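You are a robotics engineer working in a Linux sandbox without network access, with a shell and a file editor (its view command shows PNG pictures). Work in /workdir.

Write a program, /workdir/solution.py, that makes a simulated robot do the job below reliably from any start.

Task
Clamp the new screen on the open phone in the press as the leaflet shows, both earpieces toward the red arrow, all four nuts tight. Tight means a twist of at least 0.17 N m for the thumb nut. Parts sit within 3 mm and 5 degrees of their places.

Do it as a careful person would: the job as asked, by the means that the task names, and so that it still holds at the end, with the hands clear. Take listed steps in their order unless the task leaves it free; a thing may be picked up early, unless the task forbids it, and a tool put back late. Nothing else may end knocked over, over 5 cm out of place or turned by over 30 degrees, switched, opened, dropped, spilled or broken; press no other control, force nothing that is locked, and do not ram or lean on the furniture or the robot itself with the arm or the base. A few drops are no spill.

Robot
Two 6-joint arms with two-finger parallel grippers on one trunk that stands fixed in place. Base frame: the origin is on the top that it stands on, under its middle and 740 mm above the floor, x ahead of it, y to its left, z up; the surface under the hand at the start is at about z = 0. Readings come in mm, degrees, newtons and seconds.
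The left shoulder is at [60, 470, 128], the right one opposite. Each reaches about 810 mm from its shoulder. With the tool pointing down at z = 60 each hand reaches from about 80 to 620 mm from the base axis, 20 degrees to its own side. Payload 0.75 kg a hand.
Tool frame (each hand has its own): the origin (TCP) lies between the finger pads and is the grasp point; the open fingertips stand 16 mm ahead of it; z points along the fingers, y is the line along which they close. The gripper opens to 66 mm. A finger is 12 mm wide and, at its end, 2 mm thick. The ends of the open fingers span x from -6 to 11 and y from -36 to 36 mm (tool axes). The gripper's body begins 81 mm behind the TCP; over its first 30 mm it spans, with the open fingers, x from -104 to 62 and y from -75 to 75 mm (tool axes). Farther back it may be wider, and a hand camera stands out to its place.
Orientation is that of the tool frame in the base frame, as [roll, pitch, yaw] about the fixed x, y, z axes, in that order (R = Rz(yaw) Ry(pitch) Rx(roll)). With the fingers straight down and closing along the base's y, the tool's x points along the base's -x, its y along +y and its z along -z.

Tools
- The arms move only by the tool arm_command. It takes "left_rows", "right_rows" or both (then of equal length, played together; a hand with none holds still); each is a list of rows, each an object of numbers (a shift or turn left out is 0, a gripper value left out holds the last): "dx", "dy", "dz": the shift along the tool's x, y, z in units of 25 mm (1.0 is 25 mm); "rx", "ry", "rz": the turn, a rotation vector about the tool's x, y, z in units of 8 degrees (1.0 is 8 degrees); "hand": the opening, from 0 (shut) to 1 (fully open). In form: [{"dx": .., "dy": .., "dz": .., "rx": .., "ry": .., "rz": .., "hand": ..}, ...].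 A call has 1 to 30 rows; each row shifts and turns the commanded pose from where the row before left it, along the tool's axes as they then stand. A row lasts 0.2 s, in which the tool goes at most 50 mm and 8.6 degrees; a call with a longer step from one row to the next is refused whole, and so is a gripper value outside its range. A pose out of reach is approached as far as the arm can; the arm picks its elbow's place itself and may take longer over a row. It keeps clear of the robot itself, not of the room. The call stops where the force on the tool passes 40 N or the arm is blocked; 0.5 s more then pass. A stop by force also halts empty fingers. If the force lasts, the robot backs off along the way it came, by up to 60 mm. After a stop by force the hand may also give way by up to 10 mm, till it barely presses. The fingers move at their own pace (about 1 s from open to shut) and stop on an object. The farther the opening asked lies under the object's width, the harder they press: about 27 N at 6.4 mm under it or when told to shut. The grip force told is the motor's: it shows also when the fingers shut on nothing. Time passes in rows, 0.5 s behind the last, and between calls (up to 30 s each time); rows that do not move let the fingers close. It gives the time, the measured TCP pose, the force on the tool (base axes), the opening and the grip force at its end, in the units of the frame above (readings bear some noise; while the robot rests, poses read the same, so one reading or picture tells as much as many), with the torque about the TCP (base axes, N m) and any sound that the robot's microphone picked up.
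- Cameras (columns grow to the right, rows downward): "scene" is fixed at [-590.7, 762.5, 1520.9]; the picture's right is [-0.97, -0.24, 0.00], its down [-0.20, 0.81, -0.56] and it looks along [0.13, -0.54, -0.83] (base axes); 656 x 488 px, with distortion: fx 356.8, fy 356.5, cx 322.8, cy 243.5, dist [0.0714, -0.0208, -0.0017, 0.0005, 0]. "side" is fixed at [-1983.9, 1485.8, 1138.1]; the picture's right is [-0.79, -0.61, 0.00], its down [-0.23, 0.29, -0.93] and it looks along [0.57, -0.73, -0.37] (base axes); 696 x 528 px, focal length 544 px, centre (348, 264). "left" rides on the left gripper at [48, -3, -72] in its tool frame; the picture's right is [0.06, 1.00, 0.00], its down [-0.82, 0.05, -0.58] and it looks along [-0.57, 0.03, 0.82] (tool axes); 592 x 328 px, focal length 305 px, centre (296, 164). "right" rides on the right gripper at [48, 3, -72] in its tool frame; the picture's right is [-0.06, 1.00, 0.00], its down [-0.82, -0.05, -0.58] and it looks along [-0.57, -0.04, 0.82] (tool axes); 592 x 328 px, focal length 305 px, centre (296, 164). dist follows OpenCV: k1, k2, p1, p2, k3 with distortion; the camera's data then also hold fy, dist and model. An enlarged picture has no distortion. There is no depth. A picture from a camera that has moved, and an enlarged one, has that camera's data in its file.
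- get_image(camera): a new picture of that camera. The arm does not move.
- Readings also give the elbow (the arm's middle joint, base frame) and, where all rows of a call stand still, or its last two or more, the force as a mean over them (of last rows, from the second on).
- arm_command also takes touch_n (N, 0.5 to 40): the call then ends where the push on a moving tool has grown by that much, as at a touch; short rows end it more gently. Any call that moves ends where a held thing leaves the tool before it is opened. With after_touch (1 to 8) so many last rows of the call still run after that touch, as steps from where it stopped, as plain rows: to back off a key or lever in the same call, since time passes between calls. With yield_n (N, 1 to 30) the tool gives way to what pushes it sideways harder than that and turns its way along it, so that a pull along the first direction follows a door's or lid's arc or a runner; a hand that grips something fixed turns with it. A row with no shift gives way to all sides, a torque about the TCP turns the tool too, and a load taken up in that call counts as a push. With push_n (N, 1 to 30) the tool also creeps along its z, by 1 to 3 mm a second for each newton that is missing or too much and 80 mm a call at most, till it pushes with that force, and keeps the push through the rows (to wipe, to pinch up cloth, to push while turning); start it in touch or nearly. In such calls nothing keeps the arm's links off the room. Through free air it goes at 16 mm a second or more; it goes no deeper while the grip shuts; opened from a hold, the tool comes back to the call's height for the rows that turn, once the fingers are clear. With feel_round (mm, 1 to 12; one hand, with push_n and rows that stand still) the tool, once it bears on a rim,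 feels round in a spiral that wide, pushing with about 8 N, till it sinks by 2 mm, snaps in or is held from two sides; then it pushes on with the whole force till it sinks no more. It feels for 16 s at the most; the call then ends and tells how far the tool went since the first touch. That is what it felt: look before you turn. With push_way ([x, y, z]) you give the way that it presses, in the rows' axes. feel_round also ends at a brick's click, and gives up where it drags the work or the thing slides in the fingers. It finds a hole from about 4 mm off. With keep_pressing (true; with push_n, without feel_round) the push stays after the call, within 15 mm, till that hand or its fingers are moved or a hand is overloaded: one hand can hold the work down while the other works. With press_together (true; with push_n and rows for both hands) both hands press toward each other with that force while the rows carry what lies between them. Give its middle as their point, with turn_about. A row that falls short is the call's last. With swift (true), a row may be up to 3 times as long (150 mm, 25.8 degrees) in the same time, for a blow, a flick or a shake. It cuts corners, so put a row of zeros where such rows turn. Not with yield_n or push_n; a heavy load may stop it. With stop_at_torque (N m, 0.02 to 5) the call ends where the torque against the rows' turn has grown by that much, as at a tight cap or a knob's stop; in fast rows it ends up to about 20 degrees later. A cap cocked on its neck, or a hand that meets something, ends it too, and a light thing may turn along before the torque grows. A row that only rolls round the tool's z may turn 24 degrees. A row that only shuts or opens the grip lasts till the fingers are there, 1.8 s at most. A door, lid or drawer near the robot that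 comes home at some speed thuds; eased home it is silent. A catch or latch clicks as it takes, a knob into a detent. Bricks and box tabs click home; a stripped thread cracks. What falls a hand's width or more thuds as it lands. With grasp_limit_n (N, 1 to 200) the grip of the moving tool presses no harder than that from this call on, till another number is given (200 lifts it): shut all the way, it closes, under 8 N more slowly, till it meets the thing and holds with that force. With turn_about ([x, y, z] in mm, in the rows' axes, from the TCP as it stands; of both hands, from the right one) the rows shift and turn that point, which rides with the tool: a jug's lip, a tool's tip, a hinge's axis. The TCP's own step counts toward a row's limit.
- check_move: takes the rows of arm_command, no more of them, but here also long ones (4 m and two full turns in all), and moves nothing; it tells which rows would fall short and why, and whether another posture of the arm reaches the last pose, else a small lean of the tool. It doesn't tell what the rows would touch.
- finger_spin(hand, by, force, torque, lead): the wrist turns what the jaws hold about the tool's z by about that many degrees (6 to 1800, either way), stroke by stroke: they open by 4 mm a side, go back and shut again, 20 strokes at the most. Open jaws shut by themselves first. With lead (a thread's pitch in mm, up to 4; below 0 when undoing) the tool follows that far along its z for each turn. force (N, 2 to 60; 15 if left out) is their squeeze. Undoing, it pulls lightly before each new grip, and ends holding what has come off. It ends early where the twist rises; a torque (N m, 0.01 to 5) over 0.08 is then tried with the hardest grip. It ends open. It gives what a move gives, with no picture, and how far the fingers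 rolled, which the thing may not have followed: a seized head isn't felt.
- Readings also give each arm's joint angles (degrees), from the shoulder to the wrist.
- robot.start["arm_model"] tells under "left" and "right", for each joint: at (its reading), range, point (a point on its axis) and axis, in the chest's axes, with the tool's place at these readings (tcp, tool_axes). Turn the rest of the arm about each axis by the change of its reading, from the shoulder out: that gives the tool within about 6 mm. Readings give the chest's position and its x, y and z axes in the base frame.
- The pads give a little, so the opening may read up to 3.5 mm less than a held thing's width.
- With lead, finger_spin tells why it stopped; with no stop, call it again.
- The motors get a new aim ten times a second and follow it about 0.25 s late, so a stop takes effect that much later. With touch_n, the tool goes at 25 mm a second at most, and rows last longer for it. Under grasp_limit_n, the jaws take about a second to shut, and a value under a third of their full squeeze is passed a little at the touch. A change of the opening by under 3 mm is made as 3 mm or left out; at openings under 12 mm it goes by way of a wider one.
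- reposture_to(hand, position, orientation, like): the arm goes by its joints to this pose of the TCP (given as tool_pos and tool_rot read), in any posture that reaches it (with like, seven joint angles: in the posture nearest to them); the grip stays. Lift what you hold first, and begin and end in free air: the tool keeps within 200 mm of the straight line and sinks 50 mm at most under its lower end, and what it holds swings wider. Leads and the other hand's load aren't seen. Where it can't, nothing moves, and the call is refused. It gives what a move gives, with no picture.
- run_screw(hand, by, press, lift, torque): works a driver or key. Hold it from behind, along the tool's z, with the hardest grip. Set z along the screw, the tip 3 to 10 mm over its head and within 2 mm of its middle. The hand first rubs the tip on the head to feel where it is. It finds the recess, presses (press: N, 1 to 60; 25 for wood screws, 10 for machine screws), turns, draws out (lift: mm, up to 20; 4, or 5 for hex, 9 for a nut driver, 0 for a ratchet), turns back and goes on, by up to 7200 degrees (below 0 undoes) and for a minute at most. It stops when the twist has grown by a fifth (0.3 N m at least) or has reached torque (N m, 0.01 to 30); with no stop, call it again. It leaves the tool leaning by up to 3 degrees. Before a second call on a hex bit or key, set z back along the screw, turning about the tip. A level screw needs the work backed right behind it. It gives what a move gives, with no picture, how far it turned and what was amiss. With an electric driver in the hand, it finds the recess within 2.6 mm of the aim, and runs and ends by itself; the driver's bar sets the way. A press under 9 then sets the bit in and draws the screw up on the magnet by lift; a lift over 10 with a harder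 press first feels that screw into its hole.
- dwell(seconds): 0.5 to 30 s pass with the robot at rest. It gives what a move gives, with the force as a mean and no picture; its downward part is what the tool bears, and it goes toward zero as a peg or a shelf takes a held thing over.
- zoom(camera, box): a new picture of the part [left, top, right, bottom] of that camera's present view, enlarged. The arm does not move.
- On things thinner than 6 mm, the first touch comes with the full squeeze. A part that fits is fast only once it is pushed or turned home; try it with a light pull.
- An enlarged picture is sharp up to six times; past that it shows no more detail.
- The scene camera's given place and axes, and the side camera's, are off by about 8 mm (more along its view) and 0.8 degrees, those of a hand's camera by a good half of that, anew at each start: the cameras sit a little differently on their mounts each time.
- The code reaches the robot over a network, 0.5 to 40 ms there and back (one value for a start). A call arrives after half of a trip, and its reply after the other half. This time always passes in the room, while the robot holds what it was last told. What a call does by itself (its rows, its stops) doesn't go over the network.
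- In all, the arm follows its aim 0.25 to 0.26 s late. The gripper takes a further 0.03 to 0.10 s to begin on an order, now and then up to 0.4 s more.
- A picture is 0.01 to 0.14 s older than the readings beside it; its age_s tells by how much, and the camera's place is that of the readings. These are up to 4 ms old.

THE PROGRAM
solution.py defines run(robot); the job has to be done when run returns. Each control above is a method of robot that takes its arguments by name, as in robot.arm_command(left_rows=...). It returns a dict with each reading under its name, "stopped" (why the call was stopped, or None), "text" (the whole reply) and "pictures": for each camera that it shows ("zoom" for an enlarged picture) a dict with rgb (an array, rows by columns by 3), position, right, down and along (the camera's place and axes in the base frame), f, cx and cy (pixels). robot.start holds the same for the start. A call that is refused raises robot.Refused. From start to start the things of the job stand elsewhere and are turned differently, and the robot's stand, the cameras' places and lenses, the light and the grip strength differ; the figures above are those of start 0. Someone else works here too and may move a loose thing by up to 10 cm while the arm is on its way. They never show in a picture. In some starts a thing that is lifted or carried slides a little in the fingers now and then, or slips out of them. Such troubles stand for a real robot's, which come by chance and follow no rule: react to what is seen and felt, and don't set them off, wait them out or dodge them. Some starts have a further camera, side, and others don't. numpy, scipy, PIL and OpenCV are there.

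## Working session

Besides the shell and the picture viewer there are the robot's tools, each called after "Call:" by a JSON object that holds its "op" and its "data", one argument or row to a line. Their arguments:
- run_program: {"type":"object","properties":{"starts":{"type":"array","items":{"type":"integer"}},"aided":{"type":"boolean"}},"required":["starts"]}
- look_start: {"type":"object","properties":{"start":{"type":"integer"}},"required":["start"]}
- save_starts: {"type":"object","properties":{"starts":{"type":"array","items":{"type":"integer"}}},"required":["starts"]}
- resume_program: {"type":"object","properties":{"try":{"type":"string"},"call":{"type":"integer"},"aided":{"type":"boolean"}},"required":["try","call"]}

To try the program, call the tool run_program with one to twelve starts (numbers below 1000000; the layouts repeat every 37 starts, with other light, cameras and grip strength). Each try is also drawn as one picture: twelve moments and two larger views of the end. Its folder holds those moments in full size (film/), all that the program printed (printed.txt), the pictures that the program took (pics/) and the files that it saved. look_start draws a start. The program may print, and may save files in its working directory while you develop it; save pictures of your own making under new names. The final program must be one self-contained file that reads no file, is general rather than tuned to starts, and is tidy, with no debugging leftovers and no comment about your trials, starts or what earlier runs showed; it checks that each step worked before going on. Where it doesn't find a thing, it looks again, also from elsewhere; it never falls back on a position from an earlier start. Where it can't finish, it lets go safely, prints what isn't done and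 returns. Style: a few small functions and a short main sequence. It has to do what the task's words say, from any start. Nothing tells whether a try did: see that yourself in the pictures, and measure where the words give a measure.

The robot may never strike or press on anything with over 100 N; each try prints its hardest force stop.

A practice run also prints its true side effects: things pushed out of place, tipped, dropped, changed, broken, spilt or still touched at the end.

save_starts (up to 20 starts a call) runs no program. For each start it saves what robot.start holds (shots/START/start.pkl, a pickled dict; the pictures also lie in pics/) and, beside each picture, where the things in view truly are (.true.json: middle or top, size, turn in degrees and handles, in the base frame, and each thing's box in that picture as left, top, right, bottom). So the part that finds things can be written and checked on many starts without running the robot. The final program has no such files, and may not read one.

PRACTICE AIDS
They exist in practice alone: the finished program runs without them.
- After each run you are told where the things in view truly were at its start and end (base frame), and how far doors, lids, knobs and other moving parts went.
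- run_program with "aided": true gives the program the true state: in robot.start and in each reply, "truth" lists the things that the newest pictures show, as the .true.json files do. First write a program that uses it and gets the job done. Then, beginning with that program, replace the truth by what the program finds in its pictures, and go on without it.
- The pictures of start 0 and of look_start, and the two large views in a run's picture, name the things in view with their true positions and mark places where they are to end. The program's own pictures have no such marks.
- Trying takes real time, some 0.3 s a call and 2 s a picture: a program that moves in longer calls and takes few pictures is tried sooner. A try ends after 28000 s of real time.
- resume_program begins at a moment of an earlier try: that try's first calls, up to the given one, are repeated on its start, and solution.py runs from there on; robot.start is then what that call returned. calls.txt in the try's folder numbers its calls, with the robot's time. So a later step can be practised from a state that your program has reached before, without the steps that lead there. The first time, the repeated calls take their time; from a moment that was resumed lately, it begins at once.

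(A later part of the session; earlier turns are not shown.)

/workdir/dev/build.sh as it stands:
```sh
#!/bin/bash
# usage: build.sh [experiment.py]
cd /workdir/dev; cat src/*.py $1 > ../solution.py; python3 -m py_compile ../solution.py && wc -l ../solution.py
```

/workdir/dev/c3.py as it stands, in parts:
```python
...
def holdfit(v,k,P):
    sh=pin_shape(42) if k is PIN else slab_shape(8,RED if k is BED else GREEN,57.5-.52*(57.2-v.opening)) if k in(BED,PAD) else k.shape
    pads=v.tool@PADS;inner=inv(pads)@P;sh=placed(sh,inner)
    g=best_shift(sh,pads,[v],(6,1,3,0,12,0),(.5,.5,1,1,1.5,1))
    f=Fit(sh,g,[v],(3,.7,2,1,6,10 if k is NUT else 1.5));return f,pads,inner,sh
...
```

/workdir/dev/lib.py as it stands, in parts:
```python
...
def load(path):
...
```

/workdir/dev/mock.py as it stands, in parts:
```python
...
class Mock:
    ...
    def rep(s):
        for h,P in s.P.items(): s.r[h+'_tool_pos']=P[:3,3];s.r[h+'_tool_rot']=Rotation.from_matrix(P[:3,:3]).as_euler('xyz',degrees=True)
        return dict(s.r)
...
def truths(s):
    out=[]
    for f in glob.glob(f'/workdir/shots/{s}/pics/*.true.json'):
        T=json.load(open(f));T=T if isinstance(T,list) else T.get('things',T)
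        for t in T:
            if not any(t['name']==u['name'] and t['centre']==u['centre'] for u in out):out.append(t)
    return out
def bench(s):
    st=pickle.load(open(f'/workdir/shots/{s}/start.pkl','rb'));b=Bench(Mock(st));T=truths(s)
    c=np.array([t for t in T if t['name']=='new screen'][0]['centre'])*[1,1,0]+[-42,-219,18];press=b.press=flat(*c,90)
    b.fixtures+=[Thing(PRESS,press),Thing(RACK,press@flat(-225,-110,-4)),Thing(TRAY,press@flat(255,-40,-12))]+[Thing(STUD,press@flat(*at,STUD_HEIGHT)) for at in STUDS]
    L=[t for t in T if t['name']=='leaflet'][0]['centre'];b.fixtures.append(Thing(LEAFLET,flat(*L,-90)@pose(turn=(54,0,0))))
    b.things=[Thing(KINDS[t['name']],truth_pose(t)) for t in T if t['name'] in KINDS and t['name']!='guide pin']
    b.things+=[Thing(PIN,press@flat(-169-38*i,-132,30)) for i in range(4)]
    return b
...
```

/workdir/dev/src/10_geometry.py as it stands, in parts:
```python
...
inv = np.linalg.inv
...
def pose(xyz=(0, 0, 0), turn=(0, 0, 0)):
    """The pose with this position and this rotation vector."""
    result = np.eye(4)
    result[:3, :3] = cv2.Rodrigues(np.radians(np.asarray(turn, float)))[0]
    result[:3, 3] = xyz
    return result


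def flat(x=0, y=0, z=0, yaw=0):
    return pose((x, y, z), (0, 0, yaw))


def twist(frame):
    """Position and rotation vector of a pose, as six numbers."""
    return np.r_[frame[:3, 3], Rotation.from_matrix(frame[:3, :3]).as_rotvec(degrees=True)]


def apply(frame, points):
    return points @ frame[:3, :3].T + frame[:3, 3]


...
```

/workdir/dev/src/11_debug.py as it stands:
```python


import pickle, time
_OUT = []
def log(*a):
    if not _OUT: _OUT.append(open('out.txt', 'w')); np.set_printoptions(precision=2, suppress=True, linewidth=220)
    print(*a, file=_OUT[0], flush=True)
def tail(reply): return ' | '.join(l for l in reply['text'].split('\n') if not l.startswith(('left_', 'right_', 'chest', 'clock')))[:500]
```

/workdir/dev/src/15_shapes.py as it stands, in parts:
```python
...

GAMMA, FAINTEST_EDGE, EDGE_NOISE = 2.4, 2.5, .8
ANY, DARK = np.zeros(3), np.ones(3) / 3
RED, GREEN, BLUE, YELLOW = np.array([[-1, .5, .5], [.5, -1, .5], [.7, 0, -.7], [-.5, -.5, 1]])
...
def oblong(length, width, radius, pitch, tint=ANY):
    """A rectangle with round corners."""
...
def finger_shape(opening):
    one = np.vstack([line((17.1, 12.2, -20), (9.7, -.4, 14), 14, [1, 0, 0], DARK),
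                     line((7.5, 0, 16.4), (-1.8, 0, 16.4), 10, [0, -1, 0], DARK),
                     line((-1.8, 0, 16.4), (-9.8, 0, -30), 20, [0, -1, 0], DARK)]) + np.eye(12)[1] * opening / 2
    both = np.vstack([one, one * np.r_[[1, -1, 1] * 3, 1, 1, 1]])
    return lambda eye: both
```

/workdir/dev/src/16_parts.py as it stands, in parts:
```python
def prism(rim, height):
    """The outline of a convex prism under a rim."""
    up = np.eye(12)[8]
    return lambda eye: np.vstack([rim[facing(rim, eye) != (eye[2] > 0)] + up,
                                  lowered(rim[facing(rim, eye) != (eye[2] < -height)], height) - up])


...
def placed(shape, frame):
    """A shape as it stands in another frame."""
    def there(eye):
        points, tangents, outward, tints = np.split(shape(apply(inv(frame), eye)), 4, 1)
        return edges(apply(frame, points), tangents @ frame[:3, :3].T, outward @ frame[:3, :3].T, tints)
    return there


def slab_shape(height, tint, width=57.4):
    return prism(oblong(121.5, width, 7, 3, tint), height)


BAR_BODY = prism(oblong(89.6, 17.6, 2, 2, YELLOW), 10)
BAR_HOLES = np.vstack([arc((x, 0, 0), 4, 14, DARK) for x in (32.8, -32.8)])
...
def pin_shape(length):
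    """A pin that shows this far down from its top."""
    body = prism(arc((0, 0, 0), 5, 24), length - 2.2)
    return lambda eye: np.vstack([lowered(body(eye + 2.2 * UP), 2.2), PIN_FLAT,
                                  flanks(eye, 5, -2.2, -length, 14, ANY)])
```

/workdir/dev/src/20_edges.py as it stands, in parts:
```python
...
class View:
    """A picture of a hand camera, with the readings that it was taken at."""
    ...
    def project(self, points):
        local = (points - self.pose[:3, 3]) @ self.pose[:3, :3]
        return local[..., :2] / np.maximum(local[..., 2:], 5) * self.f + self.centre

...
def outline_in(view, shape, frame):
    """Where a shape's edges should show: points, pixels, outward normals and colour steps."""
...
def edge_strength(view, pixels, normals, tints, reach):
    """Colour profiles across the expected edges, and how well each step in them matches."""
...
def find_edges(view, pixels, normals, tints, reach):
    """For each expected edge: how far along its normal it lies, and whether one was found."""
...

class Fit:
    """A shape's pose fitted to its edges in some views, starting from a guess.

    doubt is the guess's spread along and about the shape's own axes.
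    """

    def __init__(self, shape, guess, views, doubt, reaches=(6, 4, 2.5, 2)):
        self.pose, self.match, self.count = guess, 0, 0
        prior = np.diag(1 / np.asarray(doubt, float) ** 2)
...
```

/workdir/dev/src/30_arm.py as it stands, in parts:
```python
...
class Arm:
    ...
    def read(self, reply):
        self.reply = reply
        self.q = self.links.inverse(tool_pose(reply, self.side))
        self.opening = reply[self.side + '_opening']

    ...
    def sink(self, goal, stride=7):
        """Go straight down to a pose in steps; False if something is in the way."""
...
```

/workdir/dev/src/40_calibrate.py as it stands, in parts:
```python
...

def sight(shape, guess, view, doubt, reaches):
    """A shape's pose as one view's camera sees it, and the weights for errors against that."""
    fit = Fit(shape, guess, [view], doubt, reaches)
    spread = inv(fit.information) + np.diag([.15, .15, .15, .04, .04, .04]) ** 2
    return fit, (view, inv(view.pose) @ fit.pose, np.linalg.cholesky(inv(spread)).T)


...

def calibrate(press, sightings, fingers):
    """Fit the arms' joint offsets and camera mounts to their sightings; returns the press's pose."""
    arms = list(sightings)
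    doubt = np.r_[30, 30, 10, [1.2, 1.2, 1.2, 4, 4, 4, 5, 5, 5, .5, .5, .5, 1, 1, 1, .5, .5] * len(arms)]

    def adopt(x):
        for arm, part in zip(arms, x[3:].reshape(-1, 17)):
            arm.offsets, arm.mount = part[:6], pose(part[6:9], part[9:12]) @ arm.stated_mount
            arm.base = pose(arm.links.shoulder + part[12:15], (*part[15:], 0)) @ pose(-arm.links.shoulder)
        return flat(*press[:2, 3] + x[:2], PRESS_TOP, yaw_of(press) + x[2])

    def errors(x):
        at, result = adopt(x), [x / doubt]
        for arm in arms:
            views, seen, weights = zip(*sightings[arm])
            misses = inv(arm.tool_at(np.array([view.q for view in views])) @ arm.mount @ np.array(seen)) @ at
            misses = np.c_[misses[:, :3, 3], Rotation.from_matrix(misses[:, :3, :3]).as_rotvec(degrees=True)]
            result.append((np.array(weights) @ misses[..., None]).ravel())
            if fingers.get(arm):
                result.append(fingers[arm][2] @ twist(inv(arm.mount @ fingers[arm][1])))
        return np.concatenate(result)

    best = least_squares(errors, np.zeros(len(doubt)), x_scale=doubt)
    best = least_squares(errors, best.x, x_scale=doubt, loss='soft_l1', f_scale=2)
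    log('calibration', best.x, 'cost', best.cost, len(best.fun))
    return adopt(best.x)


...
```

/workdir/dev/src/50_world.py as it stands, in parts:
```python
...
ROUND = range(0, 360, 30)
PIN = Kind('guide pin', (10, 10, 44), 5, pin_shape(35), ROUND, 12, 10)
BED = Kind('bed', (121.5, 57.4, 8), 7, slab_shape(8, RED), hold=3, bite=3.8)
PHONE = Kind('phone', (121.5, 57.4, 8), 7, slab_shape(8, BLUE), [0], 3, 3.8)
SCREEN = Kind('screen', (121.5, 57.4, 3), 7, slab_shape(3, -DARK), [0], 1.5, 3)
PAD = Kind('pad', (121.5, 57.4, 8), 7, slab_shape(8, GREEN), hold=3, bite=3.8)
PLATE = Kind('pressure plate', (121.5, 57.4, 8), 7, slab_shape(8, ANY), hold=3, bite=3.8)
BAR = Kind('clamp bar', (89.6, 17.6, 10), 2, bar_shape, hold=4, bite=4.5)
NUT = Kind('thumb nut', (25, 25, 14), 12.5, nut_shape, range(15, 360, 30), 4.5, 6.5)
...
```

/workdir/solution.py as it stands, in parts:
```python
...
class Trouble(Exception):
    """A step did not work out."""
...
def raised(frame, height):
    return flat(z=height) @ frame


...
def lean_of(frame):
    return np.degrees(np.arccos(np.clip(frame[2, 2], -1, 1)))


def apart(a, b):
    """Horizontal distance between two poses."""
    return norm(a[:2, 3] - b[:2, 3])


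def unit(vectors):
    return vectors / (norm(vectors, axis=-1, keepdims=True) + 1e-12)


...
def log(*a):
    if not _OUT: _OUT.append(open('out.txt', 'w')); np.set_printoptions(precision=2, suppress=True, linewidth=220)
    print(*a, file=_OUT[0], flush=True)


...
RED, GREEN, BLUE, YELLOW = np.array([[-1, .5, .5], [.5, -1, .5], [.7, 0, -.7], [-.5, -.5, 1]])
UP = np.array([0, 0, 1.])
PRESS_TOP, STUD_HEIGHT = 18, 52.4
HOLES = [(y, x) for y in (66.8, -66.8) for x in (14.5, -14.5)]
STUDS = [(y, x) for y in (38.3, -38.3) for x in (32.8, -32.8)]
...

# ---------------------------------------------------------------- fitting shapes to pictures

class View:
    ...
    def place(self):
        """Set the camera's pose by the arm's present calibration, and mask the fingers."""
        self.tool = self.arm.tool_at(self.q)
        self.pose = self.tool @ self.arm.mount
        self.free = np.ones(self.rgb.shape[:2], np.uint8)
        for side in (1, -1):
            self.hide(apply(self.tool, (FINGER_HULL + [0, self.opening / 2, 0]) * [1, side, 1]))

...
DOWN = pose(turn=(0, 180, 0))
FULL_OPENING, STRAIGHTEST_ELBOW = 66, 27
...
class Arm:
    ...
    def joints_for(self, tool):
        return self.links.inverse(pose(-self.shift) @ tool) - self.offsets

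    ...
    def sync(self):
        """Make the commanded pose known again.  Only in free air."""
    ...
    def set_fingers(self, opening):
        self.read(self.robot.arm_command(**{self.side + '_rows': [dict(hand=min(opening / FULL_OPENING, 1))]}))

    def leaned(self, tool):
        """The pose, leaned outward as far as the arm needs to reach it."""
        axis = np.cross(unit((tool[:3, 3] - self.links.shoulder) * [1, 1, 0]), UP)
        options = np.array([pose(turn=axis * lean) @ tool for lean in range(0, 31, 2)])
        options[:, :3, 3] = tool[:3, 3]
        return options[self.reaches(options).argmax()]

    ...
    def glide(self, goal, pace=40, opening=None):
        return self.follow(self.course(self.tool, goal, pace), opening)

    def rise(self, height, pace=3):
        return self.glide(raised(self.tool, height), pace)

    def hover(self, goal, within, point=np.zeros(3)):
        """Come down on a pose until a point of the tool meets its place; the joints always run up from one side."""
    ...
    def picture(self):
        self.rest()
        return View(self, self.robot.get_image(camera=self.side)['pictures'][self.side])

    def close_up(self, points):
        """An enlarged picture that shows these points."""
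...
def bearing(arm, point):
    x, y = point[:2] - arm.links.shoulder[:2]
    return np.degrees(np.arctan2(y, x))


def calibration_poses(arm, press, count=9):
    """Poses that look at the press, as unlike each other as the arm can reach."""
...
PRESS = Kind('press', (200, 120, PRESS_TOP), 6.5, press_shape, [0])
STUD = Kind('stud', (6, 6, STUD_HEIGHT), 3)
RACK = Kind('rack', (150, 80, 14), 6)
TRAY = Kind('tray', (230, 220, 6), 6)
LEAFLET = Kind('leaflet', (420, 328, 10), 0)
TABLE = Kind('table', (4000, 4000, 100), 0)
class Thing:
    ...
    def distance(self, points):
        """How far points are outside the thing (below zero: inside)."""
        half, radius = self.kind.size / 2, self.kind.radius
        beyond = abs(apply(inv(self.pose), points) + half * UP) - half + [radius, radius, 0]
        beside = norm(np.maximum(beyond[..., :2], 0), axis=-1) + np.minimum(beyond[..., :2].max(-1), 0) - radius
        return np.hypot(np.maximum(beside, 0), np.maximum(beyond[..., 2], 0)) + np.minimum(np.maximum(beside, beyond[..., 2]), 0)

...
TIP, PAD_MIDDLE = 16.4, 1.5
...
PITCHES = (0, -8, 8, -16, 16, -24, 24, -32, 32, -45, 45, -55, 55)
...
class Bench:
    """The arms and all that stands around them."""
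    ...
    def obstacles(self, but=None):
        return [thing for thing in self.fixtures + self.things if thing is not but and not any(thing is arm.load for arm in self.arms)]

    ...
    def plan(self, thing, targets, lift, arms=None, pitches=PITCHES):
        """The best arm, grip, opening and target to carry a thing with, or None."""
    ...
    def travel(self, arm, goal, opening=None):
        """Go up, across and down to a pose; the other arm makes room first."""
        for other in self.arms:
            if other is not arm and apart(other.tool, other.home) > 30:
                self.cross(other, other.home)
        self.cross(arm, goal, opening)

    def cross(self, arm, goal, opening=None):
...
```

```bash
cd /workdir/dev; python - <<'E'
def sub(f,a,b,n=1):
    s=open(f).read(); assert a in s,(f,a); open(f,'w').write(s.replace(a,b,n))
f='src/20_edges.py'
s=open(f).read();i=s.index("class Fit:")
s=s[:i]+'''def pixel_slopes(view, frame, points, pixels, normals):
    """How far each edge moves in the picture per mm or degree that its shape moves."""
    nudged = [view.project(apply(frame @ pose(d[:3], d[3:]), points)) for d in np.eye(6) * .01]
    return ((np.array(nudged) - pixels) * normals).sum(2).T * 100


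class Fit:
    """A shape's pose fitted to its edges in some views.

    doubt is the spread of the guess along and about the shape's own axes;
    match is the share of the edges that were found where they belong.
    """

    def __init__(self, shape, guess, views, doubt, reaches=(6, 4, 2.5, 2), search=True):
        self.shape, self.views, self.pose, self.match, self.count = shape, views, guess, 0, 0
        self.information = prior = np.diag(1 / np.asarray(doubt, float) ** 2)
        if search:
            self.search(np.asarray(doubt))
        for reach in reaches:
            rows = np.vstack([self.equations(view, reach) for view in views])
            if len(rows) < 12:
                return
            slopes, shifts, found = rows[:, :6], rows[:, 6], rows[:, 7]
            moved, step = twist(inv(guess) @ self.pose), np.zeros(6)
            for width in reach * np.array([.7, .5, .35, .25, .2]):
                weights = found / (1 + ((shifts - slopes @ step) / width) ** 2) ** 2 / (EDGE_NOISE * reach / 2) ** 2
                self.information = slopes.T @ (slopes * weights[:, None]) + prior
                step = np.linalg.solve(self.information, slopes.T @ (weights * shifts) - prior @ moved)
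            self.pose = self.pose @ pose(step[:3], step[3:])
        self.count = (found * (abs(shifts - slopes @ step) < .9)).sum()
        self.match = self.count / len(rows)

    def equations(self, view, reach):
        points, pixels, normals, tints = outline_in(view, self.shape, self.pose)
        if not len(points):
            return np.zeros((0, 8))
        return np.c_[(pixel_slopes(view, self.pose, points, pixels, normals), *find_edges(view, pixels, normals, tints, reach))]

    def search(self, doubt):
        """Move to where the shape lies on the strongest edges, out of ever closer clouds of poses."""
        slopes, strengths = [], []
        for view in self.views:
            points, pixels, normals, tints = outline_in(view, self.shape, self.pose)
            if len(points):
                slopes.append(pixel_slopes(view, self.pose, points, pixels, normals))
                strengths.append(edge_strength(view, pixels, normals, tints, SEARCH_REACH)[3])
        if not slopes:
            return
        slopes, strengths = np.vstack(slopes), np.clip(np.vstack(strengths), 0, 3 * FAINTEST_EDGE)
        cloud = np.random.default_rng(0).normal(size=(6000, 6)) * doubt
        moves = np.vstack([np.zeros(6), cloud])
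        for blur, closer in ((5, .3), (3, .1), (2, .04), (1.5, 0)):
            at = np.clip(2 * (moves @ slopes.T + SEARCH_REACH) + .5, 0, 4 * SEARCH_REACH).astype(int)
            score = gaussian_filter1d(strengths, blur, axis=1)[np.arange(len(slopes)), at].mean(1)
            best = moves[np.argsort(.04 * ((moves / doubt) ** 2).sum(1) - score)[:30]]
            moves = np.vstack([best, np.repeat(best, 80, 0) + closer * cloud[:80 * len(best)]])
        self.pose = self.pose @ pose(best[0, :3], best[0, 3:])

    def spread(self):
        return np.sqrt(np.diag(inv(self.information)))
'''
open(f,'w').write(s)
sub('src/15_shapes.py',"GAMMA, FAINTEST_EDGE, EDGE_NOISE = 2.4, 2.5, .8","GAMMA, FAINTEST_EDGE, EDGE_NOISE, SEARCH_REACH = 2.4, 2.5, .8, 60")
f='src/16_parts.py'
sub(f,'''def slab_shape(height, tint, width=57.4):
    return prism(oblong(121.5, width, 7, 3, tint), height)

''','''def patch(left, right, near, far, tint, pitch=4):
    """A rectangle printed on a top face."""
    return oblong(right - left, far - near, .5, pitch, tint) + np.r_[(left + right) / 2, (near + far) / 2, np.zeros(10)]


def slab_shape(height, tint, width=57.4, marks=()):
    body = prism(oblong(121.5, width, 7, 3, tint), height)
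    return lambda eye: np.vstack([body(eye), *marks]) if eye[2] > 0 else body(eye)

''')
sub(f,"BAR_BODY =","""PHONE_MARKS = [patch(-43.1, 22.9, -22.5, 8.2, -DARK), patch(48.4, 53.5, -10.2, 10.2, -DARK, 2), patch(-56.9, 56.9, -25.3, 25.3, DARK)]
SCREEN_MARKS = [patch(-54.5, 44.1, -25.5, 25.5, DARK, 3), patch(49.8, 53.4, -10.3, 10.3, DARK, 2)]
BAR_BODY =""")
f='src/50_world.py'
sub(f,"slab_shape(8, BLUE)","slab_shape(8, BLUE, marks=PHONE_MARKS)");sub(f,"slab_shape(3, -DARK)","slab_shape(3, ANY, marks=SCREEN_MARKS)");sub(f,"pin_shape(35)","pin_shape(42)")
f='src/40_calibrate.py'
s=open(f).read();i=s.index("def sight(");j=s.index("def calibrate(")
s=s[:i]+'''def sight(shape, guess, view, doubt):
    """A shape's pose as one view's camera sees it, and the weights for errors against that."""
    rough = Fit(shape, guess, [view], doubt, (9, 6, 4))
    fit = Fit(shape, rough.pose, [view], np.array(doubt) * 3, (4, 2.5, 2), search=False)
    spread = inv(fit.information) + np.diag([.15, .15, .15, .04, .04, .04]) ** 2
    return fit, (view, inv(view.pose) @ fit.pose, np.linalg.cholesky(inv(spread)).T)


def sight_press(view, press):
    """The sighting of the press in a view, or None."""
    fit, sighting = sight(press_shape, press, view, (12, 12, 6, 2.5, 2.5, 3))
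    return sighting if fit.match > .75 and fit.count > 70 else None


def sight_fingers(views):
    """The sighting of the open fingers, which stand still while the rest blurs in the views' mean."""
    first = views[0]
    light = np.mean([(view.rgb / 255) ** GAMMA for view in views], 0)
    mean = View(first.arm, dict(rgb=light ** (1 / GAMMA) * 255, f=first.f, cx=first.centre[0], cy=first.centre[1]))
    mean.free[:] = 1
    fit, sighting = sight(finger_shape(np.mean([view.opening for view in views])), mean.tool, mean, (6, 6, 6, .35, .35, .35))
    return sighting if fit.match > .7 else None


'''+s[j:]
open(f,'w').write(s)
E
cat > c6.py <<'E'
from lib import *
import lib
K={k.name:k for k in(PIN,BED,PHONE,SCREEN,PAD,PLATE,BAR,NUT)}
for st in (6,18,2):
    D,A,un=load(f'../runs/014_start{st}/log.pkl');cal={s:(a.offsets,a.mount,a.base) for s,a in A.items()}
    for a in A.values():a.offsets,a.mount,a.base=np.zeros(6),a.stated_mount,np.eye(4)
    t=time.time();S={a:[] for a in A.values()};ok=[];guess=D['press']@flat(5,-5,0,1)
    for p in D['cv']:
        v=un(p);f,s=sight(press_shape,guess,v,(12,12,6,2.5,2.5,3));ok.append(f.match)
        if f.match>.75:S[v.arm].append(s)
    F={a:sight_fingers([un(p) for p in D['sv']+D['cv'] if p['side']==a.side]) for a in A.values()}
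    print(np.array(ok),[f is not None for f in F.values()],time.time()-t)
    P=calibrate(guess,S,F);print(twist(inv(D['press'])@P),[twist(inv(cal[s][1])@A[s].mount) for s in A])
E
python c6.py; rm -f out.txt
```

```text
[0.97 0.88 0.97 0.92 0.96 0.09 0.97 0.47 0.13 0.95 0.82 0.91 0.86 0.7  0.94 0.97 0.87 0.85] [True, True] 0.8558804988861084
[-0.17  3.22  0.    0.    0.   -0.07] [array([ 0.14,  0.1 , -0.28, -0.01, -0.09, -0.03]), array([-0.1 , -0.01,  0.23,  0.05,  0.1 ,  0.01])]
[0.95 0.89 0.93 0.9  0.95 0.95 0.97 0.43 0.93 0.96 0.92 0.94 0.96 0.94 0.94 0.91 0.85 0.93] [True, True] 0.7232708930969238
[-0.24  1.19  0.    0.    0.    0.05] [array([ 0.27, -0.  , -0.15, -0.02, -0.15,  0.  ]), array([-0.04,  0.04, -0.07, -0.  ,  0.02,  0.01])]
[0.91 0.89 0.82 0.87 0.92 0.91 0.42 0.89 0.84 0.99 0.96 0.94 0.93 0.91 0.94 0.91 0.92 0.93] [True, True] 0.8654747009277344
[-0.33  0.18  0.    0.    0.   -0.12] [array([0.01, 0.08, 0.02, 0.02, 0.02, 0.01]), array([ 0.03,  0.06, -0.06,  0.02, -0.  ,  0.  ])]
```

```bash
cd /workdir/dev; cat > src/70_handling.py <<'E'


# ---------------------------------------------------------------- taking things up and setting them down

PADS = flat(PAD_MIDDLE, 0, 10)  # a held thing pivots about this point of the tool
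NUDGES = [(0, 0), (0, 0), (.8, 0), (-.8, 0), (0, .8), (0, -.8), (1.2, 1.2), (-1.2, -1.2)]


def refit(bench, thing, views, doubt):
    """Correct a thing's pose by these views; False if they do not show it there."""
    for view in views:
        view.blockers = [other for other in bench.obstacles(thing) if other.kind is not TABLE and other.distance(thing.points()).min() < 60]
    fit = Fit(thing.kind.shape, thing.pose, views, doubt)
    log('  refit', thing.kind.name, twist(inv(thing.pose) @ fit.pose), 'z', fit.pose[2, 3].round(1), round(fit.match, 2), int(fit.count))
    DATA.append(('refit', thing.kind.name, thing.pose, fit.pose, doubt, [pack(view) for view in views], [(o.kind.name, o.kind.size, o.kind.radius, o.pose) for o in views[0].blockers]))
    if fit.match > .55 and fit.count > 20:
        thing.pose = fit.pose
    return thing.pose is fit.pose


def refit_hold(bench, arm):
    """Correct where the load sits in the fingers; returns how far it has pivoted."""
    kind, shape = arm.load.kind, arm.load.kind.shape
    if abs(arm.opening - kind.size[1]) > 4.5:
        raise Trouble('the %s is no longer in the fingers' % kind.name)
    if kind in (BED, PAD):
        shape = slab_shape(8, RED if kind is BED else GREEN, (kind.size[1] + arm.opening) / 2 + .2)
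    held = Thing(kind, arm.tool @ arm.hold)
    view = arm.close_up(held.points(6))
    view.blockers = [other for other in bench.obstacles() if other.kind is not TABLE and other.distance(held.points()).min() < 20]
    fit = Fit(placed(shape, inv(PADS) @ arm.hold), view.tool @ PADS, [view], (2.5, .6, 1.5, 1, 5, 8 if kind is NUT else 1.5))
    change = inv(view.tool @ PADS) @ fit.pose
    log('  hold', twist(change), round(fit.match, 2), int(fit.count), 'opening', arm.opening)
    DATA.append(('hold', kind.name, held.pose, fit.pose @ inv(PADS) @ arm.hold, None, [pack(view)], [(o.kind.name, o.kind.size, o.kind.radius, o.pose) for o in view.blockers]))
    if fit.match < .55 or fit.count < 14:
        return 0
    arm.hold = PADS @ change @ inv(PADS) @ arm.hold
    return twist(change)[4]


def look_over(bench, arm, thing, tool):
    """A close view of a thing, from near a pose of the tool."""
    vantages = bench.vantages(arm, thing.pose[:3, 3])
    if not len(vantages):
        raise Trouble('the %s cannot be looked at' % thing.kind.name)
    bench.travel(arm, vantages[(abs(arm.joints_for(vantages) - arm.joints_for(tool)) @ [1, 1, 1, 1, 1, .5]).argmin()], FULL_OPENING)
    return arm.close_up(thing.points(16))


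def pick_up(bench, arm, thing, grip, opening, view):
    kind = thing.kind
    bench.travel(arm, arm.leaned(raised(thing.pose @ grip, 32)), opening)
    if not refit(bench, thing, [view, arm.close_up(thing.points(8))], (1.5, 1.5, 1.5, 1.5, 1.5, 5 if kind is NUT else 1.5)):
        raise Trouble('the %s is not where it was' % kind.name)
    tool = thing.pose @ grip
    arm.hover(raised(tool, kind.hold + kind.bite + 3), .9)
    arm.sink(tool, 9)
    arm.set_fingers(0)
    log('  shut', arm.opening, arm.tool[:3, 3] - tool[:3, 3])
    slip = twist(inv(arm.tool) @ tool) * [1, 0, 1, 0, 1, 0]
    arm.load, arm.hold = thing, pose(slip[:3], slip[3:]) @ inv(grip)
    arm.rise(15)


def lower_into(bench, arm, target, gates):
    """Bring the load down to its place.  gates: how high above that its underside enters something narrow."""
    foot = -arm.load.kind.size[2] * UP
    bench.travel(arm, arm.leaned(raised(target @ inv(arm.hold), gates[0] + 12)))
    shift = np.zeros(3)
    for nudge in NUDGES:
        refit_hold(bench, arm)
        goal = pose(shift + [*nudge, 0]) @ target @ inv(arm.hold)
        arm.hover(raised(goal, gates[0] + 2.5), .45, apply(arm.hold, foot))
        for gate in gates:
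            sunk = arm.sink(raised(goal, max(gate - 5, 0)))
            if arm.load.kind is NUT: return
            pivot = refit_hold(bench, arm)
            log('  gate', gate, sunk, apply(inv(target) @ arm.tool @ arm.hold, foot) - foot)
            if not sunk or abs(pivot) > 2.5:
                break
        else:
            arm.sink(raised(goal, -1))
            return
        if arm.load.kind.size[0] > 100 and abs(pivot) > 2.5 and gate != gates[0]:
            shift = shift - np.sign(pivot) * 1.5 * unit(arm.tool[:3, 0] * [1, 1, 0])
        arm.rise(goal[2, 3] + gates[0] + 9 - arm.tool[2, 3])
    raise Trouble('the %s does not go into its place' % arm.load.kind.name)


def let_go(arm):
    thing = arm.load
    thing.pose, arm.load = arm.tool @ arm.hold, None
    arm.set_fingers(thing.kind.size[1] + 7)
E
cat >> src/11_debug.py <<'E'
DATA = []
def pack(v): return dict(side=v.arm.side, q=v.q, opening=v.opening, rgb=v.rgb.round().astype(np.uint8), f=v.f, cx=v.centre[0], cy=v.centre[1])
E
cat > e7.py <<'E'

KINDS={'press bed':BED,'open phone':PHONE,'new screen':SCREEN,'press pad':PAD,'pressure plate':PLATE,'clamp bar':BAR,'thumb nut':NUT,'guide pin':PIN}
def truth_pose(t):
    y=t['yaw']+(90 if t['name']=='clamp bar' else 180)
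    return pose(t['centre'])@flat(yaw=y)@pose(turn=(t['tilt'],0,0))@flat(z=t['size'][2]/2)
def setup(robot):
    T=robot.start['truth'];c=np.array([t for t in T if t['name']=='new screen'][0]['centre'])*[1,1,0]+[-43,-219,18]
    b=Bench(robot);press=flat(*c,90);F={};sv=[];cv=[]
    for a in b.arms:a.sync();a.glide(a.home)
    for a,sg in zip(b.arms,(-1,1)):
        vs=[];p=np.array([270,-270 if sg<0 else 190,240])
        for yaw in (150,90,30,-30,-90,-150):
            a.glide(flat(*p,bearing(a,p)-sg*yaw)@DOWN);vs.append(a.picture())
        sv+=vs
        for g in calibration_poses(a,press)[::-sg]:
            a.glide(g);v=a.picture();vs.append(v);cv.append(v)
        F[a]=sight_fingers(vs);log('fingers',F[a] is not None,a.reply['clock'])
        a.glide(raised(a.tool,30));a.glide(a.home)
    for n in range(2):
        S={a:[s for v in cv if v.arm is a for s in [sight_press(v,press)] if s] for a in b.arms};log([len(s) for s in S.values()])
        press=b.press=calibrate(press,S,F)
        for v in cv:v.place()
    off=press[:3,3]-c;log(twist(press),c)
    b.fixtures+=[Thing(PRESS,press),Thing(RACK,press@flat(-225,-110,-4)),Thing(TRAY,press@flat(255,-40,-12))]+[Thing(STUD,press@flat(*at,STUD_HEIGHT)) for at in STUDS]
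    L=[t for t in T if t['name']=='leaflet'][0]['centre'];b.fixtures.append(Thing(LEAFLET,flat(*L,-90)@pose(turn=(54,0,0))))
    b.things=[Thing(KINDS[t['name']],pose(off)@truth_pose(t)) for t in T if t['name'] in KINDS and t['name']!='guide pin']
    b.things+=[Thing(PIN,press@flat(-169-38*i,-132,30)) for i in range(4)]
    b.dump=lambda:pickle.dump(dict(start={k:(v if k!='pictures' else {c:{x:y for x,y in p.items() if x!='rgb'} for c,p in v.items()}) for k,v in robot.start.items()},sv=[pack(v) for v in sv],cv=[pack(v) for v in cv],data=DATA,press=press,
        cal={a.side:(a.offsets,a.mount,a.base) for a in b.arms}),open('log.pkl','wb'))
    return b
def carry(b,kind,targets,gates,pitches=PITCHES):
    for thing in [t for t in b.things if t.kind is kind and not t.seated and lean_of(t.pose)<20]:
        P=b.plan(thing,targets,gates[0]+10,pitches=pitches)
        if P:break
    else: raise Trouble('no plan '+kind.name)
    arm=P[0];log('PICK',kind.name,arm.side,arm.reply['clock']);v=look_over(b,arm,thing,thing.pose@P[1])
    if not refit(b,thing,[v],(5,5,3,2,2,10 if kind is NUT else 3)): b.things.remove(thing);raise Trouble('not seen')
    P=b.plan(thing,targets,gates[0]+10,[arm],pitches)
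    if not P: raise Trouble('no plan 2')
    arm,grip,opening,target=P;log('  grip',twist(grip@DOWN),opening,arm.joints_for(thing.pose@grip).round(),arm.joints_for(target@grip).round())
    pick_up(b,arm,thing,grip,opening,v);lower_into(b,arm,target,gates)
    if kind is NUT:
        ends=0
        for n in range(7):
            R=b.robot.finger_spin(hand=arm.side,by=720,torque=.28,lead=1);arm.read(R);log('  SPIN',R['stopped'],tail(R),(inv(target)@arm.tool@arm.hold)[:3,3],R['clock'])
            arm.sync();t=Thing(NUT,arm.tool@arm.hold);arm.load=None;b.things.remove(thing);refit(b,t,[arm.close_up(t.points(6))],(2,2,3,3,3,15));b.things.append(thing);arm.load=thing
            ends+='tight' in tail(R) or 'twist' in tail(R)
            if ends>1:break
    let_go(arm);arm.rise(12);arm.glide(arm.leaned(raised(arm.tool,40)),15,66);thing.seated=True;guess=thing.pose
    ok=refit(b,thing,[arm.close_up(thing.points(10))],(1.5,1.5,2,2,2,15 if kind is NUT else 1.5));log('DONE',kind.name,ok,twist(inv(target)@thing.pose),arm.reply['clock'])
    if not ok:thing.pose=target
    return target
def run(robot):
    b=setup(robot)
    try: job(b)
    except Exception as e:
        import traceback;log(traceback.format_exc())
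    b.dump()
def tryit(b,*a):
    for n in range(2):
        try: return carry(b,*a)
        except Trouble as e:
            log('TROUBLE',e)
            for arm in b.arms:
                if arm.load: raise
def job(b):
    for at in HOLES: tryit(b,PIN,np.array([b.press@flat(*at,32)]),[12])
    z=0
    for k in(BED,PHONE,SCREEN,PAD,PLATE):
        gates=[STUD_HEIGHT-z,32-z];z+=k.size[2];tryit(b,k,np.array([b.press@flat(z=z)]),gates)
    for x in(38.3,-38.3): tryit(b,BAR,np.array([b.press@flat(x,0,z+10,90)]),[STUD_HEIGHT-z])
    T=[b.press@flat(*at,z+24) for at in STUDS]
    for n in range(4):
        t=tryit(b,NUT,np.array(T),[STUD_HEIGHT-z-10],(0,))
        if t is not None:T=[u for u in T if apart(u,t)>5]
    for arm in b.arms:b.cross(arm,arm.home)
E
./build.sh e7.py; cat > mk.py <<'E'
# dry run of the experiment against the kinematic mock, with vision stubbed out
from mock import *
import lib
src=open('../solution.py').read();G={};exec(compile(src,'solution','exec'),G);G['log']=lambda *a:print(*a) if str(a[0]).startswith(('PICK','DONE','TROUB','Trace')) else None
st=pickle.load(open(f'/workdir/shots/{sys.argv[1]}/start.pkl','rb'));st['truth']=truths(int(sys.argv[1]))
class M(Mock):
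    Refused=KeyError
    def dwell(s,seconds):return s.rep()
    def get_image(s,camera):return dict(pictures=st['pictures'])
    def zoom(s,camera,box):return dict(pictures=dict(zoom=st['pictures'][camera]))
    def finger_spin(s,**k):return dict(s.rep(),text='twist')
G['sight_press']=lambda *a:None;G['calibrate']=lambda p,*a:p;G['refit']=lambda *a:True;rh=G['refit_hold']
def hold(b,a):a.opening=a.load.kind.size[1];h=a.hold;rh(b,a);a.hold=h;return 0
G['refit_hold']=hold;G['Arm'].aim_for=lambda s,q,w:q
G['run'](M(st));os.remove('log.pkl')
E
python mk.py 18 | cut -c1-150 | tail -12
```

```text
1023 ../solution.py
PICK clamp bar right 317.0999999999951
DONE clamp bar True [-0.  0. -1.  0. -0.  0.] 339.69999999999436
PICK clamp bar right 339.69999999999436
DONE clamp bar True [ 0.  0. -1.  0.  0. -0.] 363.4999999999936
PICK thumb nut right 363.4999999999936
DONE thumb nut True [ 0.  -0.   2.4 -0.   0.  -0. ] 384.49999999999295
PICK thumb nut right 384.49999999999295
DONE thumb nut True [ 0.  -0.   2.4 -0.  -0.  -0. ] 405.29999999999234
PICK thumb nut right 405.29999999999234
DONE thumb nut True [ 0.   0.   2.4  0.   0.  -0. ] 425.29999999999177
TROUBLE no plan thumb nut
TROUBLE no plan thumb nut
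```

Call:
{"op": "run_program", "data": {
  "starts": [18,6,4,8,12,14,16,19],
  "aided": true
}}

```text
start 18: the program ran to its end; ended at 1217 s after 851 calls; force stops 1, the hardest at 40 N; side effects: none; picture: runs/016_start18/film.png
truly, at the start (base frame, mm): press bed middle [258.0, 374.0, 18.0], turned 0.0 degrees; open phone middle [180.0, 264.0, 18.0], turned -90.0 degrees; new screen middle [258.0, 264.0, 15.0], turned -90.0 degrees; press pad middle [336.0, 264.0, 18.0], turned -90.0 degrees; pressure plate middle [350.0, -369.0, 4.0], turned 98.0 degrees; guide pin middle [348.0, -124.0, 26.0], turned 90.0 degrees; guide pin middle [348.0, -162.0, 26.0], turned 90.0 degrees; guide pin middle [348.0, -200.0, 26.0], turned 90.0 degrees; guide pin middle [348.0, -238.0, 26.0], turned 90.0 degrees; clamp bar middle [87.0, -145.0, 5.0], turned -52.0 degrees; clamp bar middle [185.0, -338.0, 5.0], turned 167.0 degrees; thumb nut middle [108.0, -58.0, 7.0], turned 12.0 degrees; thumb nut middle [241.0, -273.0, 7.0], turned -69.0 degrees; thumb nut middle [213.0, -110.0, 7.0], turned -78.0 degrees; thumb nut middle [325.0, -86.0, 7.0], turned 94.0 degrees; leaflet middle [481.0, 38.0, 133.0], turned -89.0 degrees
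truly, at the end (base frame, mm): press bed middle [219.0, 44.0, 22.0], turned -90.0 degrees; open phone middle [219.0, 44.0, 30.0], turned -90.0 degrees; new screen middle [219.0, 44.0, 35.0], turned -90.0 degrees; press pad middle [219.0, 46.0, 41.0], turned -90.0 degrees; pressure plate middle [377.0, -424.0, 4.0], turned 97.0 degrees; guide pin middle [204.0, 112.0, 28.0], turned 105.0 degrees; guide pin middle [232.0, 112.0, 28.0], turned 90.0 degrees; clamp bar middle [218.0, 83.0, 50.0], turned 90.0 degrees; clamp bar middle [217.0, 7.0, 50.0], turned 90.0 degrees; thumb nut middle [251.0, 6.0, 74.0], turned -118.0 degrees; thumb nut middle [185.0, 6.0, 74.0], turned -173.0 degrees; thumb nut middle [185.0, 82.0, 74.0], turned 152.0 degrees; thumb nut middle [325.0, -86.0, 7.0], turned 94.0 degrees

start 6: the program ran to its end; ended at 1618 s after 884 calls; force stops 0; side effects: none; picture: runs/016_start6/film.png
truly, at the start (base frame, mm): press bed middle [258.0, 274.0, 18.0], turned 0.0 degrees; open phone middle [180.0, 164.0, 18.0], turned -90.0 degrees; new screen middle [258.0, 164.0, 15.0], turned -90.0 degrees; press pad middle [336.0, 164.0, 18.0], turned -90.0 degrees; pressure plate middle [185.0, -240.0, 4.0], turned 118.0 degrees; guide pin middle [348.0, -224.0, 26.0], turned 90.0 degrees; guide pin middle [348.0, -262.0, 26.0], turned 90.0 degrees; guide pin middle [348.0, -300.0, 26.0], turned 90.0 degrees; guide pin middle [348.0, -338.0, 26.0], turned 90.0 degrees; clamp bar middle [333.0, -37.0, 5.0], turned -42.0 degrees; clamp bar middle [182.0, -368.0, 5.0], turned 103.0 degrees; thumb nut middle [327.0, -440.0, 7.0], turned 105.0 degrees; thumb nut middle [98.0, -189.0, 7.0], turned -138.0 degrees; thumb nut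 middle [278.0, -399.0, 7.0], turned 71.0 degrees; thumb nut middle [363.0, -45.0, 7.0], turned -170.0 degrees; leaflet middle [487.0, -56.0, 133.0], turned -90.0 degrees
truly, at the end (base frame, mm): press bed middle [219.0, -55.0, 22.0], turned -90.0 degrees; open phone middle [219.0, -57.0, 30.0], turned -90.0 degrees; new screen middle [217.0, -57.0, 35.0], turned -90.0 degrees; press pad middle [218.0, -57.0, 41.0], turned -90.0 degrees; pressure plate middle [118.0, -276.0, 4.0], turned 118.0 degrees; guide pin middle [232.0, 11.0, 28.0], turned 149.0 degrees; guide pin middle [203.0, -124.0, 28.0], turned 164.0 degrees; guide pin middle [232.0, -123.0, 28.0], turned 161.0 degrees; clamp bar middle [217.0, -18.0, 50.0], turned -90.0 degrees; clamp bar middle [218.0, -95.0, 49.0], turned 90.0 degrees; thumb nut middle [185.0, -18.0, 73.0], turned 142.0 degrees; thumb nut middle [185.0, -94.0, 73.0], turned -180.0 degrees; thumb nut middle [251.0, -18.0, 74.0], turned 87.0 degrees; thumb nut middle [363.0, -45.0, 7.0], turned -170.0 degrees

start 4: the program ran to its end; ended at 534 s after 547 calls; force stops 0; side effects: none; picture: runs/016_start4/film.png
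truly, at the start (base frame, mm): press bed middle [308.0, 374.0, 18.0], turned 0.0 degrees; open phone middle [230.0, 264.0, 18.0], turned -90.0 degrees; new screen middle [308.0, 264.0, 15.0], turned -90.0 degrees; press pad middle [386.0, 264.0, 18.0], turned -90.0 degrees; pressure plate middle [219.0, -127.0, 4.0], turned -85.0 degrees; guide pin middle [398.0, -124.0, 26.0], turned 90.0 degrees; guide pin middle [398.0, -162.0, 26.0], turned 90.0 degrees; guide pin middle [398.0, -200.0, 26.0], turned 90.0 degrees; guide pin middle [398.0, -238.0, 26.0], turned 90.0 degrees; clamp bar middle [167.0, -313.0, 5.0], turned -7.0 degrees; clamp bar middle [447.0, -311.0, 5.0], turned -46.0 degrees; thumb nut middle [103.0, -91.0, 7.0], turned 25.0 degrees; thumb nut middle [344.0, 70.0, 7.0], turned -26.0 degrees; thumb nut middle [130.0, -207.0, 7.0], turned -160.0 degrees; thumb nut middle [302.0, -322.0, 7.0], turned 173.0 degrees; leaflet middle [531.0, 56.0, 133.0], turned -89.0 degrees
truly, at the end (base frame, mm): open phone middle [268.0, 44.0, 30.0], turned -90.0 degrees; new screen middle [268.0, 44.0, 35.0], turned -90.0 degrees; press pad middle [268.0, 46.0, 41.0], turned -90.0 degrees; pressure plate middle [260.0, -198.0, 4.0], turned -93.0 degrees; clamp bar middle [167.0, -313.0, 5.0], turned -7.0 degrees; clamp bar middle [447.0, -311.0, 5.0], turned -46.0 degrees; thumb nut middle [103.0, -91.0, 7.0], turned 25.0 degrees; thumb nut middle [344.0, 70.0, 7.0], turned -26.0 degrees; thumb nut middle [130.0, -207.0, 7.0], turned -160.0 degrees; thumb nut middle [302.0, -322.0, 7.0], turned 173.0 degrees; leaflet middle [531.0, 56.0, 133.0], turned -89.0 degrees

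start 8: the program ran to its end; ended at 587 s after 598 calls; force stops 0; side effects: none; picture: runs/016_start8/film.png
truly, at the start (base frame, mm): press bed middle [405.0, 273.0, 18.0], turned 1.0 degrees; open phone middle [330.0, 164.0, 18.0], turned -90.0 degrees; new screen middle [408.0, 164.0, 15.0], turned -90.0 degrees; press pad middle [486.0, 164.0, 18.0], turned -90.0 degrees; pressure plate middle [366.0, -257.0, 4.0], turned -108.0 degrees; guide pin middle [498.0, -224.0, 26.0], turned 90.0 degrees; guide pin middle [498.0, -262.0, 26.0], turned 90.0 degrees; clamp bar middle [177.0, -176.0, 5.0], turned 119.0 degrees; clamp bar middle [301.0, -504.0, 5.0], turned -48.0 degrees; thumb nut middle [496.0, -35.0, 7.0], turned -104.0 degrees; thumb nut middle [291.0, -4.0, 7.0], turned 51.0 degrees; leaflet middle [637.0, -56.0, 133.0], turned -90.0 degrees
truly, at the end (base frame, mm): press bed middle [368.0, -55.0, 22.0], turned -90.0 degrees; open phone middle [369.0, -57.0, 30.0], turned -90.0 degrees; new screen middle [369.0, -56.0, 35.0], turned -90.0 degrees; press pad middle [368.0, -54.0, 40.0], turned -90.0 degrees; pressure plate middle [369.0, -58.0, 51.0], turned -90.0 degrees; clamp bar middle [177.0, -176.0, 5.0], turned 119.0 degrees; clamp bar middle [301.0, -504.0, 5.0], turned -48.0 degrees; thumb nut middle [496.0, -35.0, 7.0], turned -104.0 degrees; thumb nut middle [291.0, -4.0, 7.0], turned 51.0 degrees; leaflet middle [637.0, -56.0, 133.0], turned -90.0 degrees

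start 12: the program ran to its end; ended at 1091 s after 865 calls; force stops 0; side effects: none; picture: runs/016_start12/film.png
truly, at the start (base frame, mm): press bed middle [253.0, 327.0, 18.0], turned -6.0 degrees; open phone middle [181.0, 212.0, 18.0], turned -90.0 degrees; new screen middle [258.0, 214.0, 15.0], turned -90.0 degrees; press pad middle [336.0, 214.0, 18.0], turned -90.0 degrees; pressure plate middle [53.0, -124.0, 4.0], turned -134.0 degrees; guide pin middle [348.0, -174.0, 26.0], turned 90.0 degrees; guide pin middle [348.0, -212.0, 26.0], turned 90.0 degrees; guide pin middle [348.0, -250.0, 26.0], turned 90.0 degrees; guide pin middle [348.0, -288.0, 26.0], turned 90.0 degrees; clamp bar middle [306.0, 7.0, 5.0], turned 0.0 degrees; clamp bar middle [499.0, -307.0, 5.0], turned -165.0 degrees; thumb nut middle [262.0, -169.0, 7.0], turned 114.0 degrees; thumb nut middle [352.0, -112.0, 7.0], turned -114.0 degrees; leaflet middle [487.0, -6.0, 133.0], turned -90.0 degrees
truly, at the end (base frame, mm): press bed middle [219.0, -5.0, 22.0], turned -90.0 degrees; open phone middle [219.0, -6.0, 30.0], turned -90.0 degrees; new screen middle [218.0, -6.0, 35.0], turned -90.0 degrees; press pad middle [218.0, -5.0, 40.0], turned -90.0 degrees; pressure plate middle [218.0, -3.0, 48.0], turned -91.0 degrees; guide pin middle [204.0, 62.0, 28.0], turned 134.0 degrees; clamp bar middle [219.0, 32.0, 57.0], turned 89.0 degrees; clamp bar middle [217.0, -44.0, 57.0], turned -91.0 degrees; thumb nut middle [185.0, 32.0, 74.0], turned 40.0 degrees; thumb nut middle [251.0, 32.0, 74.0], turned 77.0 degrees; thumb nut middle [163.0, -237.0, 7.0], turned 12.0 degrees; thumb nut middle [186.0, -378.0, 7.0], turned 79.0 degrees

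start 14: the program ran to its end; ended at 693 s after 706 calls; force stops 0; side effects: none; picture: runs/016_start14/film.png
truly, at the start (base frame, mm): press bed middle [258.0, 324.0, 18.0], turned 0.0 degrees; open phone middle [180.0, 218.0, 18.0], turned -92.0 degrees; new screen middle [258.0, 214.0, 15.0], turned -90.0 degrees; press pad middle [336.0, 214.0, 18.0], turned -90.0 degrees; pressure plate middle [171.0, -236.0, 4.0], turned 116.0 degrees; guide pin middle [348.0, -174.0, 26.0], turned 90.0 degrees; guide pin middle [348.0, -212.0, 26.0], turned 90.0 degrees; guide pin middle [348.0, -250.0, 26.0], turned 90.0 degrees; guide pin middle [348.0, -288.0, 26.0], turned 90.0 degrees; clamp bar middle [338.0, 67.0, 5.0], turned -17.0 degrees; clamp bar middle [193.0, -390.0, 5.0], turned -57.0 degrees; thumb nut middle [145.0, 74.0, 7.0], turned -126.0 degrees; leaflet middle [479.0, -1.0, 133.0], turned -90.0 degrees
truly, at the end (base frame, mm): press bed middle [219.0, -5.0, 22.0], turned -90.0 degrees; open phone middle [218.0, -5.0, 30.0], turned -90.0 degrees; new screen middle [218.0, -8.0, 35.0], turned -90.0 degrees; press pad middle [219.0, -5.0, 40.0], turned -90.0 degrees; pressure plate middle [217.0, -7.0, 48.0], turned 90.0 degrees; guide pin middle [203.0, -74.0, 28.0], turned 150.0 degrees; guide pin middle [232.0, -74.0, 28.0], turned 150.0 degrees; clamp bar middle [219.0, 32.0, 70.0], turned 91.0 degrees; clamp bar middle [193.0, -390.0, 5.0], turned -57.0 degrees; thumb nut middle [145.0, 74.0, 7.0], turned -126.0 degrees; thumb nut middle [199.0, 27.0, 59.0], turned -126.0 degrees; thumb nut middle [299.0, -57.0, 7.0], turned -160.0 degrees; thumb nut middle [210.0, -44.0, 59.0], turned 113.0 degrees

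start 16: the program ran to its end; ended at 1379 s after 851 calls; force stops 0; side effects: none; picture: runs/016_start16/film.png
truly, at the start (base frame, mm): press bed middle [233.0, 333.0, 18.0], turned 0.0 degrees; open phone middle [180.0, 214.0, 18.0], turned -90.0 degrees; new screen middle [261.0, 215.0, 15.0], turned -91.0 degrees; press pad middle [336.0, 214.0, 18.0], turned -90.0 degrees; pressure plate middle [123.0, -176.0, 4.0], turned -136.0 degrees; guide pin middle [348.0, -174.0, 26.0], turned 90.0 degrees; guide pin middle [348.0, -212.0, 26.0], turned 90.0 degrees; guide pin middle [348.0, -250.0, 26.0], turned 90.0 degrees; guide pin middle [348.0, -288.0, 26.0], turned 90.0 degrees; clamp bar middle [303.0, 121.0, 5.0], turned -90.0 degrees; clamp bar middle [226.0, -384.0, 5.0], turned -80.0 degrees; thumb nut middle [65.0, -79.0, 7.0], turned 164.0 degrees; thumb nut middle [300.0, -20.0, 7.0], turned -26.0 degrees; thumb nut middle [251.0, -297.0, 7.0], turned -60.0 degrees; thumb nut middle [299.0, -108.0, 7.0], turned 0.0 degrees; leaflet middle [485.0, 25.0, 133.0], turned -90.0 degrees
truly, at the end (base frame, mm): press bed middle [219.0, -5.0, 22.0], turned -90.0 degrees; open phone middle [219.0, -6.0, 30.0], turned -90.0 degrees; new screen middle [219.0, -7.0, 35.0], turned -90.0 degrees; press pad middle [219.0, -4.0, 40.0], turned -90.0 degrees; pressure plate middle [218.0, -6.0, 48.0], turned -90.0 degrees; guide pin middle [203.0, 61.0, 28.0], turned 89.0 degrees; guide pin middle [233.0, 61.0, 28.0], turned 151.0 degrees; clamp bar middle [303.0, 121.0, 5.0], turned -90.0 degrees; clamp bar middle [217.0, 33.0, 57.0], turned -90.0 degrees; thumb nut middle [65.0, -79.0, 7.0], turned 164.0 degrees; thumb nut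 middle [185.0, -44.0, 73.0], turned 104.0 degrees; thumb nut middle [185.0, 32.0, 74.0], turned 167.0 degrees; thumb nut middle [251.0, 32.0, 74.0], turned -72.0 degrees

start 19: the program ran to its end; ended at 807 s after 857 calls; force stops 0; side effects: none; picture: runs/016_start19/film.png
truly, at the start (base frame, mm): press bed middle [408.0, 274.0, 18.0], turned 0.0 degrees; open phone middle [330.0, 164.0, 18.0], turned -90.0 degrees; new screen middle [408.0, 164.0, 15.0], turned -90.0 degrees; press pad middle [486.0, 164.0, 18.0], turned -90.0 degrees; pressure plate middle [320.0, -203.0, 4.0], turned -34.0 degrees; guide pin middle [498.0, -224.0, 26.0], turned 90.0 degrees; clamp bar middle [464.0, -154.0, 5.0], turned 111.0 degrees; clamp bar middle [158.0, -26.0, 5.0], turned -27.0 degrees; leaflet middle [627.0, -67.0, 133.0], turned -90.0 degrees
truly, at the end (base frame, mm): press bed middle [369.0, -56.0, 22.0], turned -90.0 degrees; open phone middle [368.0, -56.0, 30.0], turned -90.0 degrees; new screen middle [368.0, -56.0, 35.0], turned -90.0 degrees; press pad middle [369.0, -53.0, 40.0], turned -90.0 degrees; pressure plate middle [368.0, -54.0, 48.0], turned 90.0 degrees; clamp bar middle [368.0, -18.0, 57.0], turned 90.0 degrees; clamp bar middle [213.0, 30.0, 5.0], turned -28.0 degrees; thumb nut middle [220.0, -207.0, 7.0], turned -175.0 degrees; thumb nut middle [575.0, -340.0, 7.0], turned -178.0 degrees; thumb nut middle [383.0, -316.0, 7.0], turned -93.0 degrees
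```

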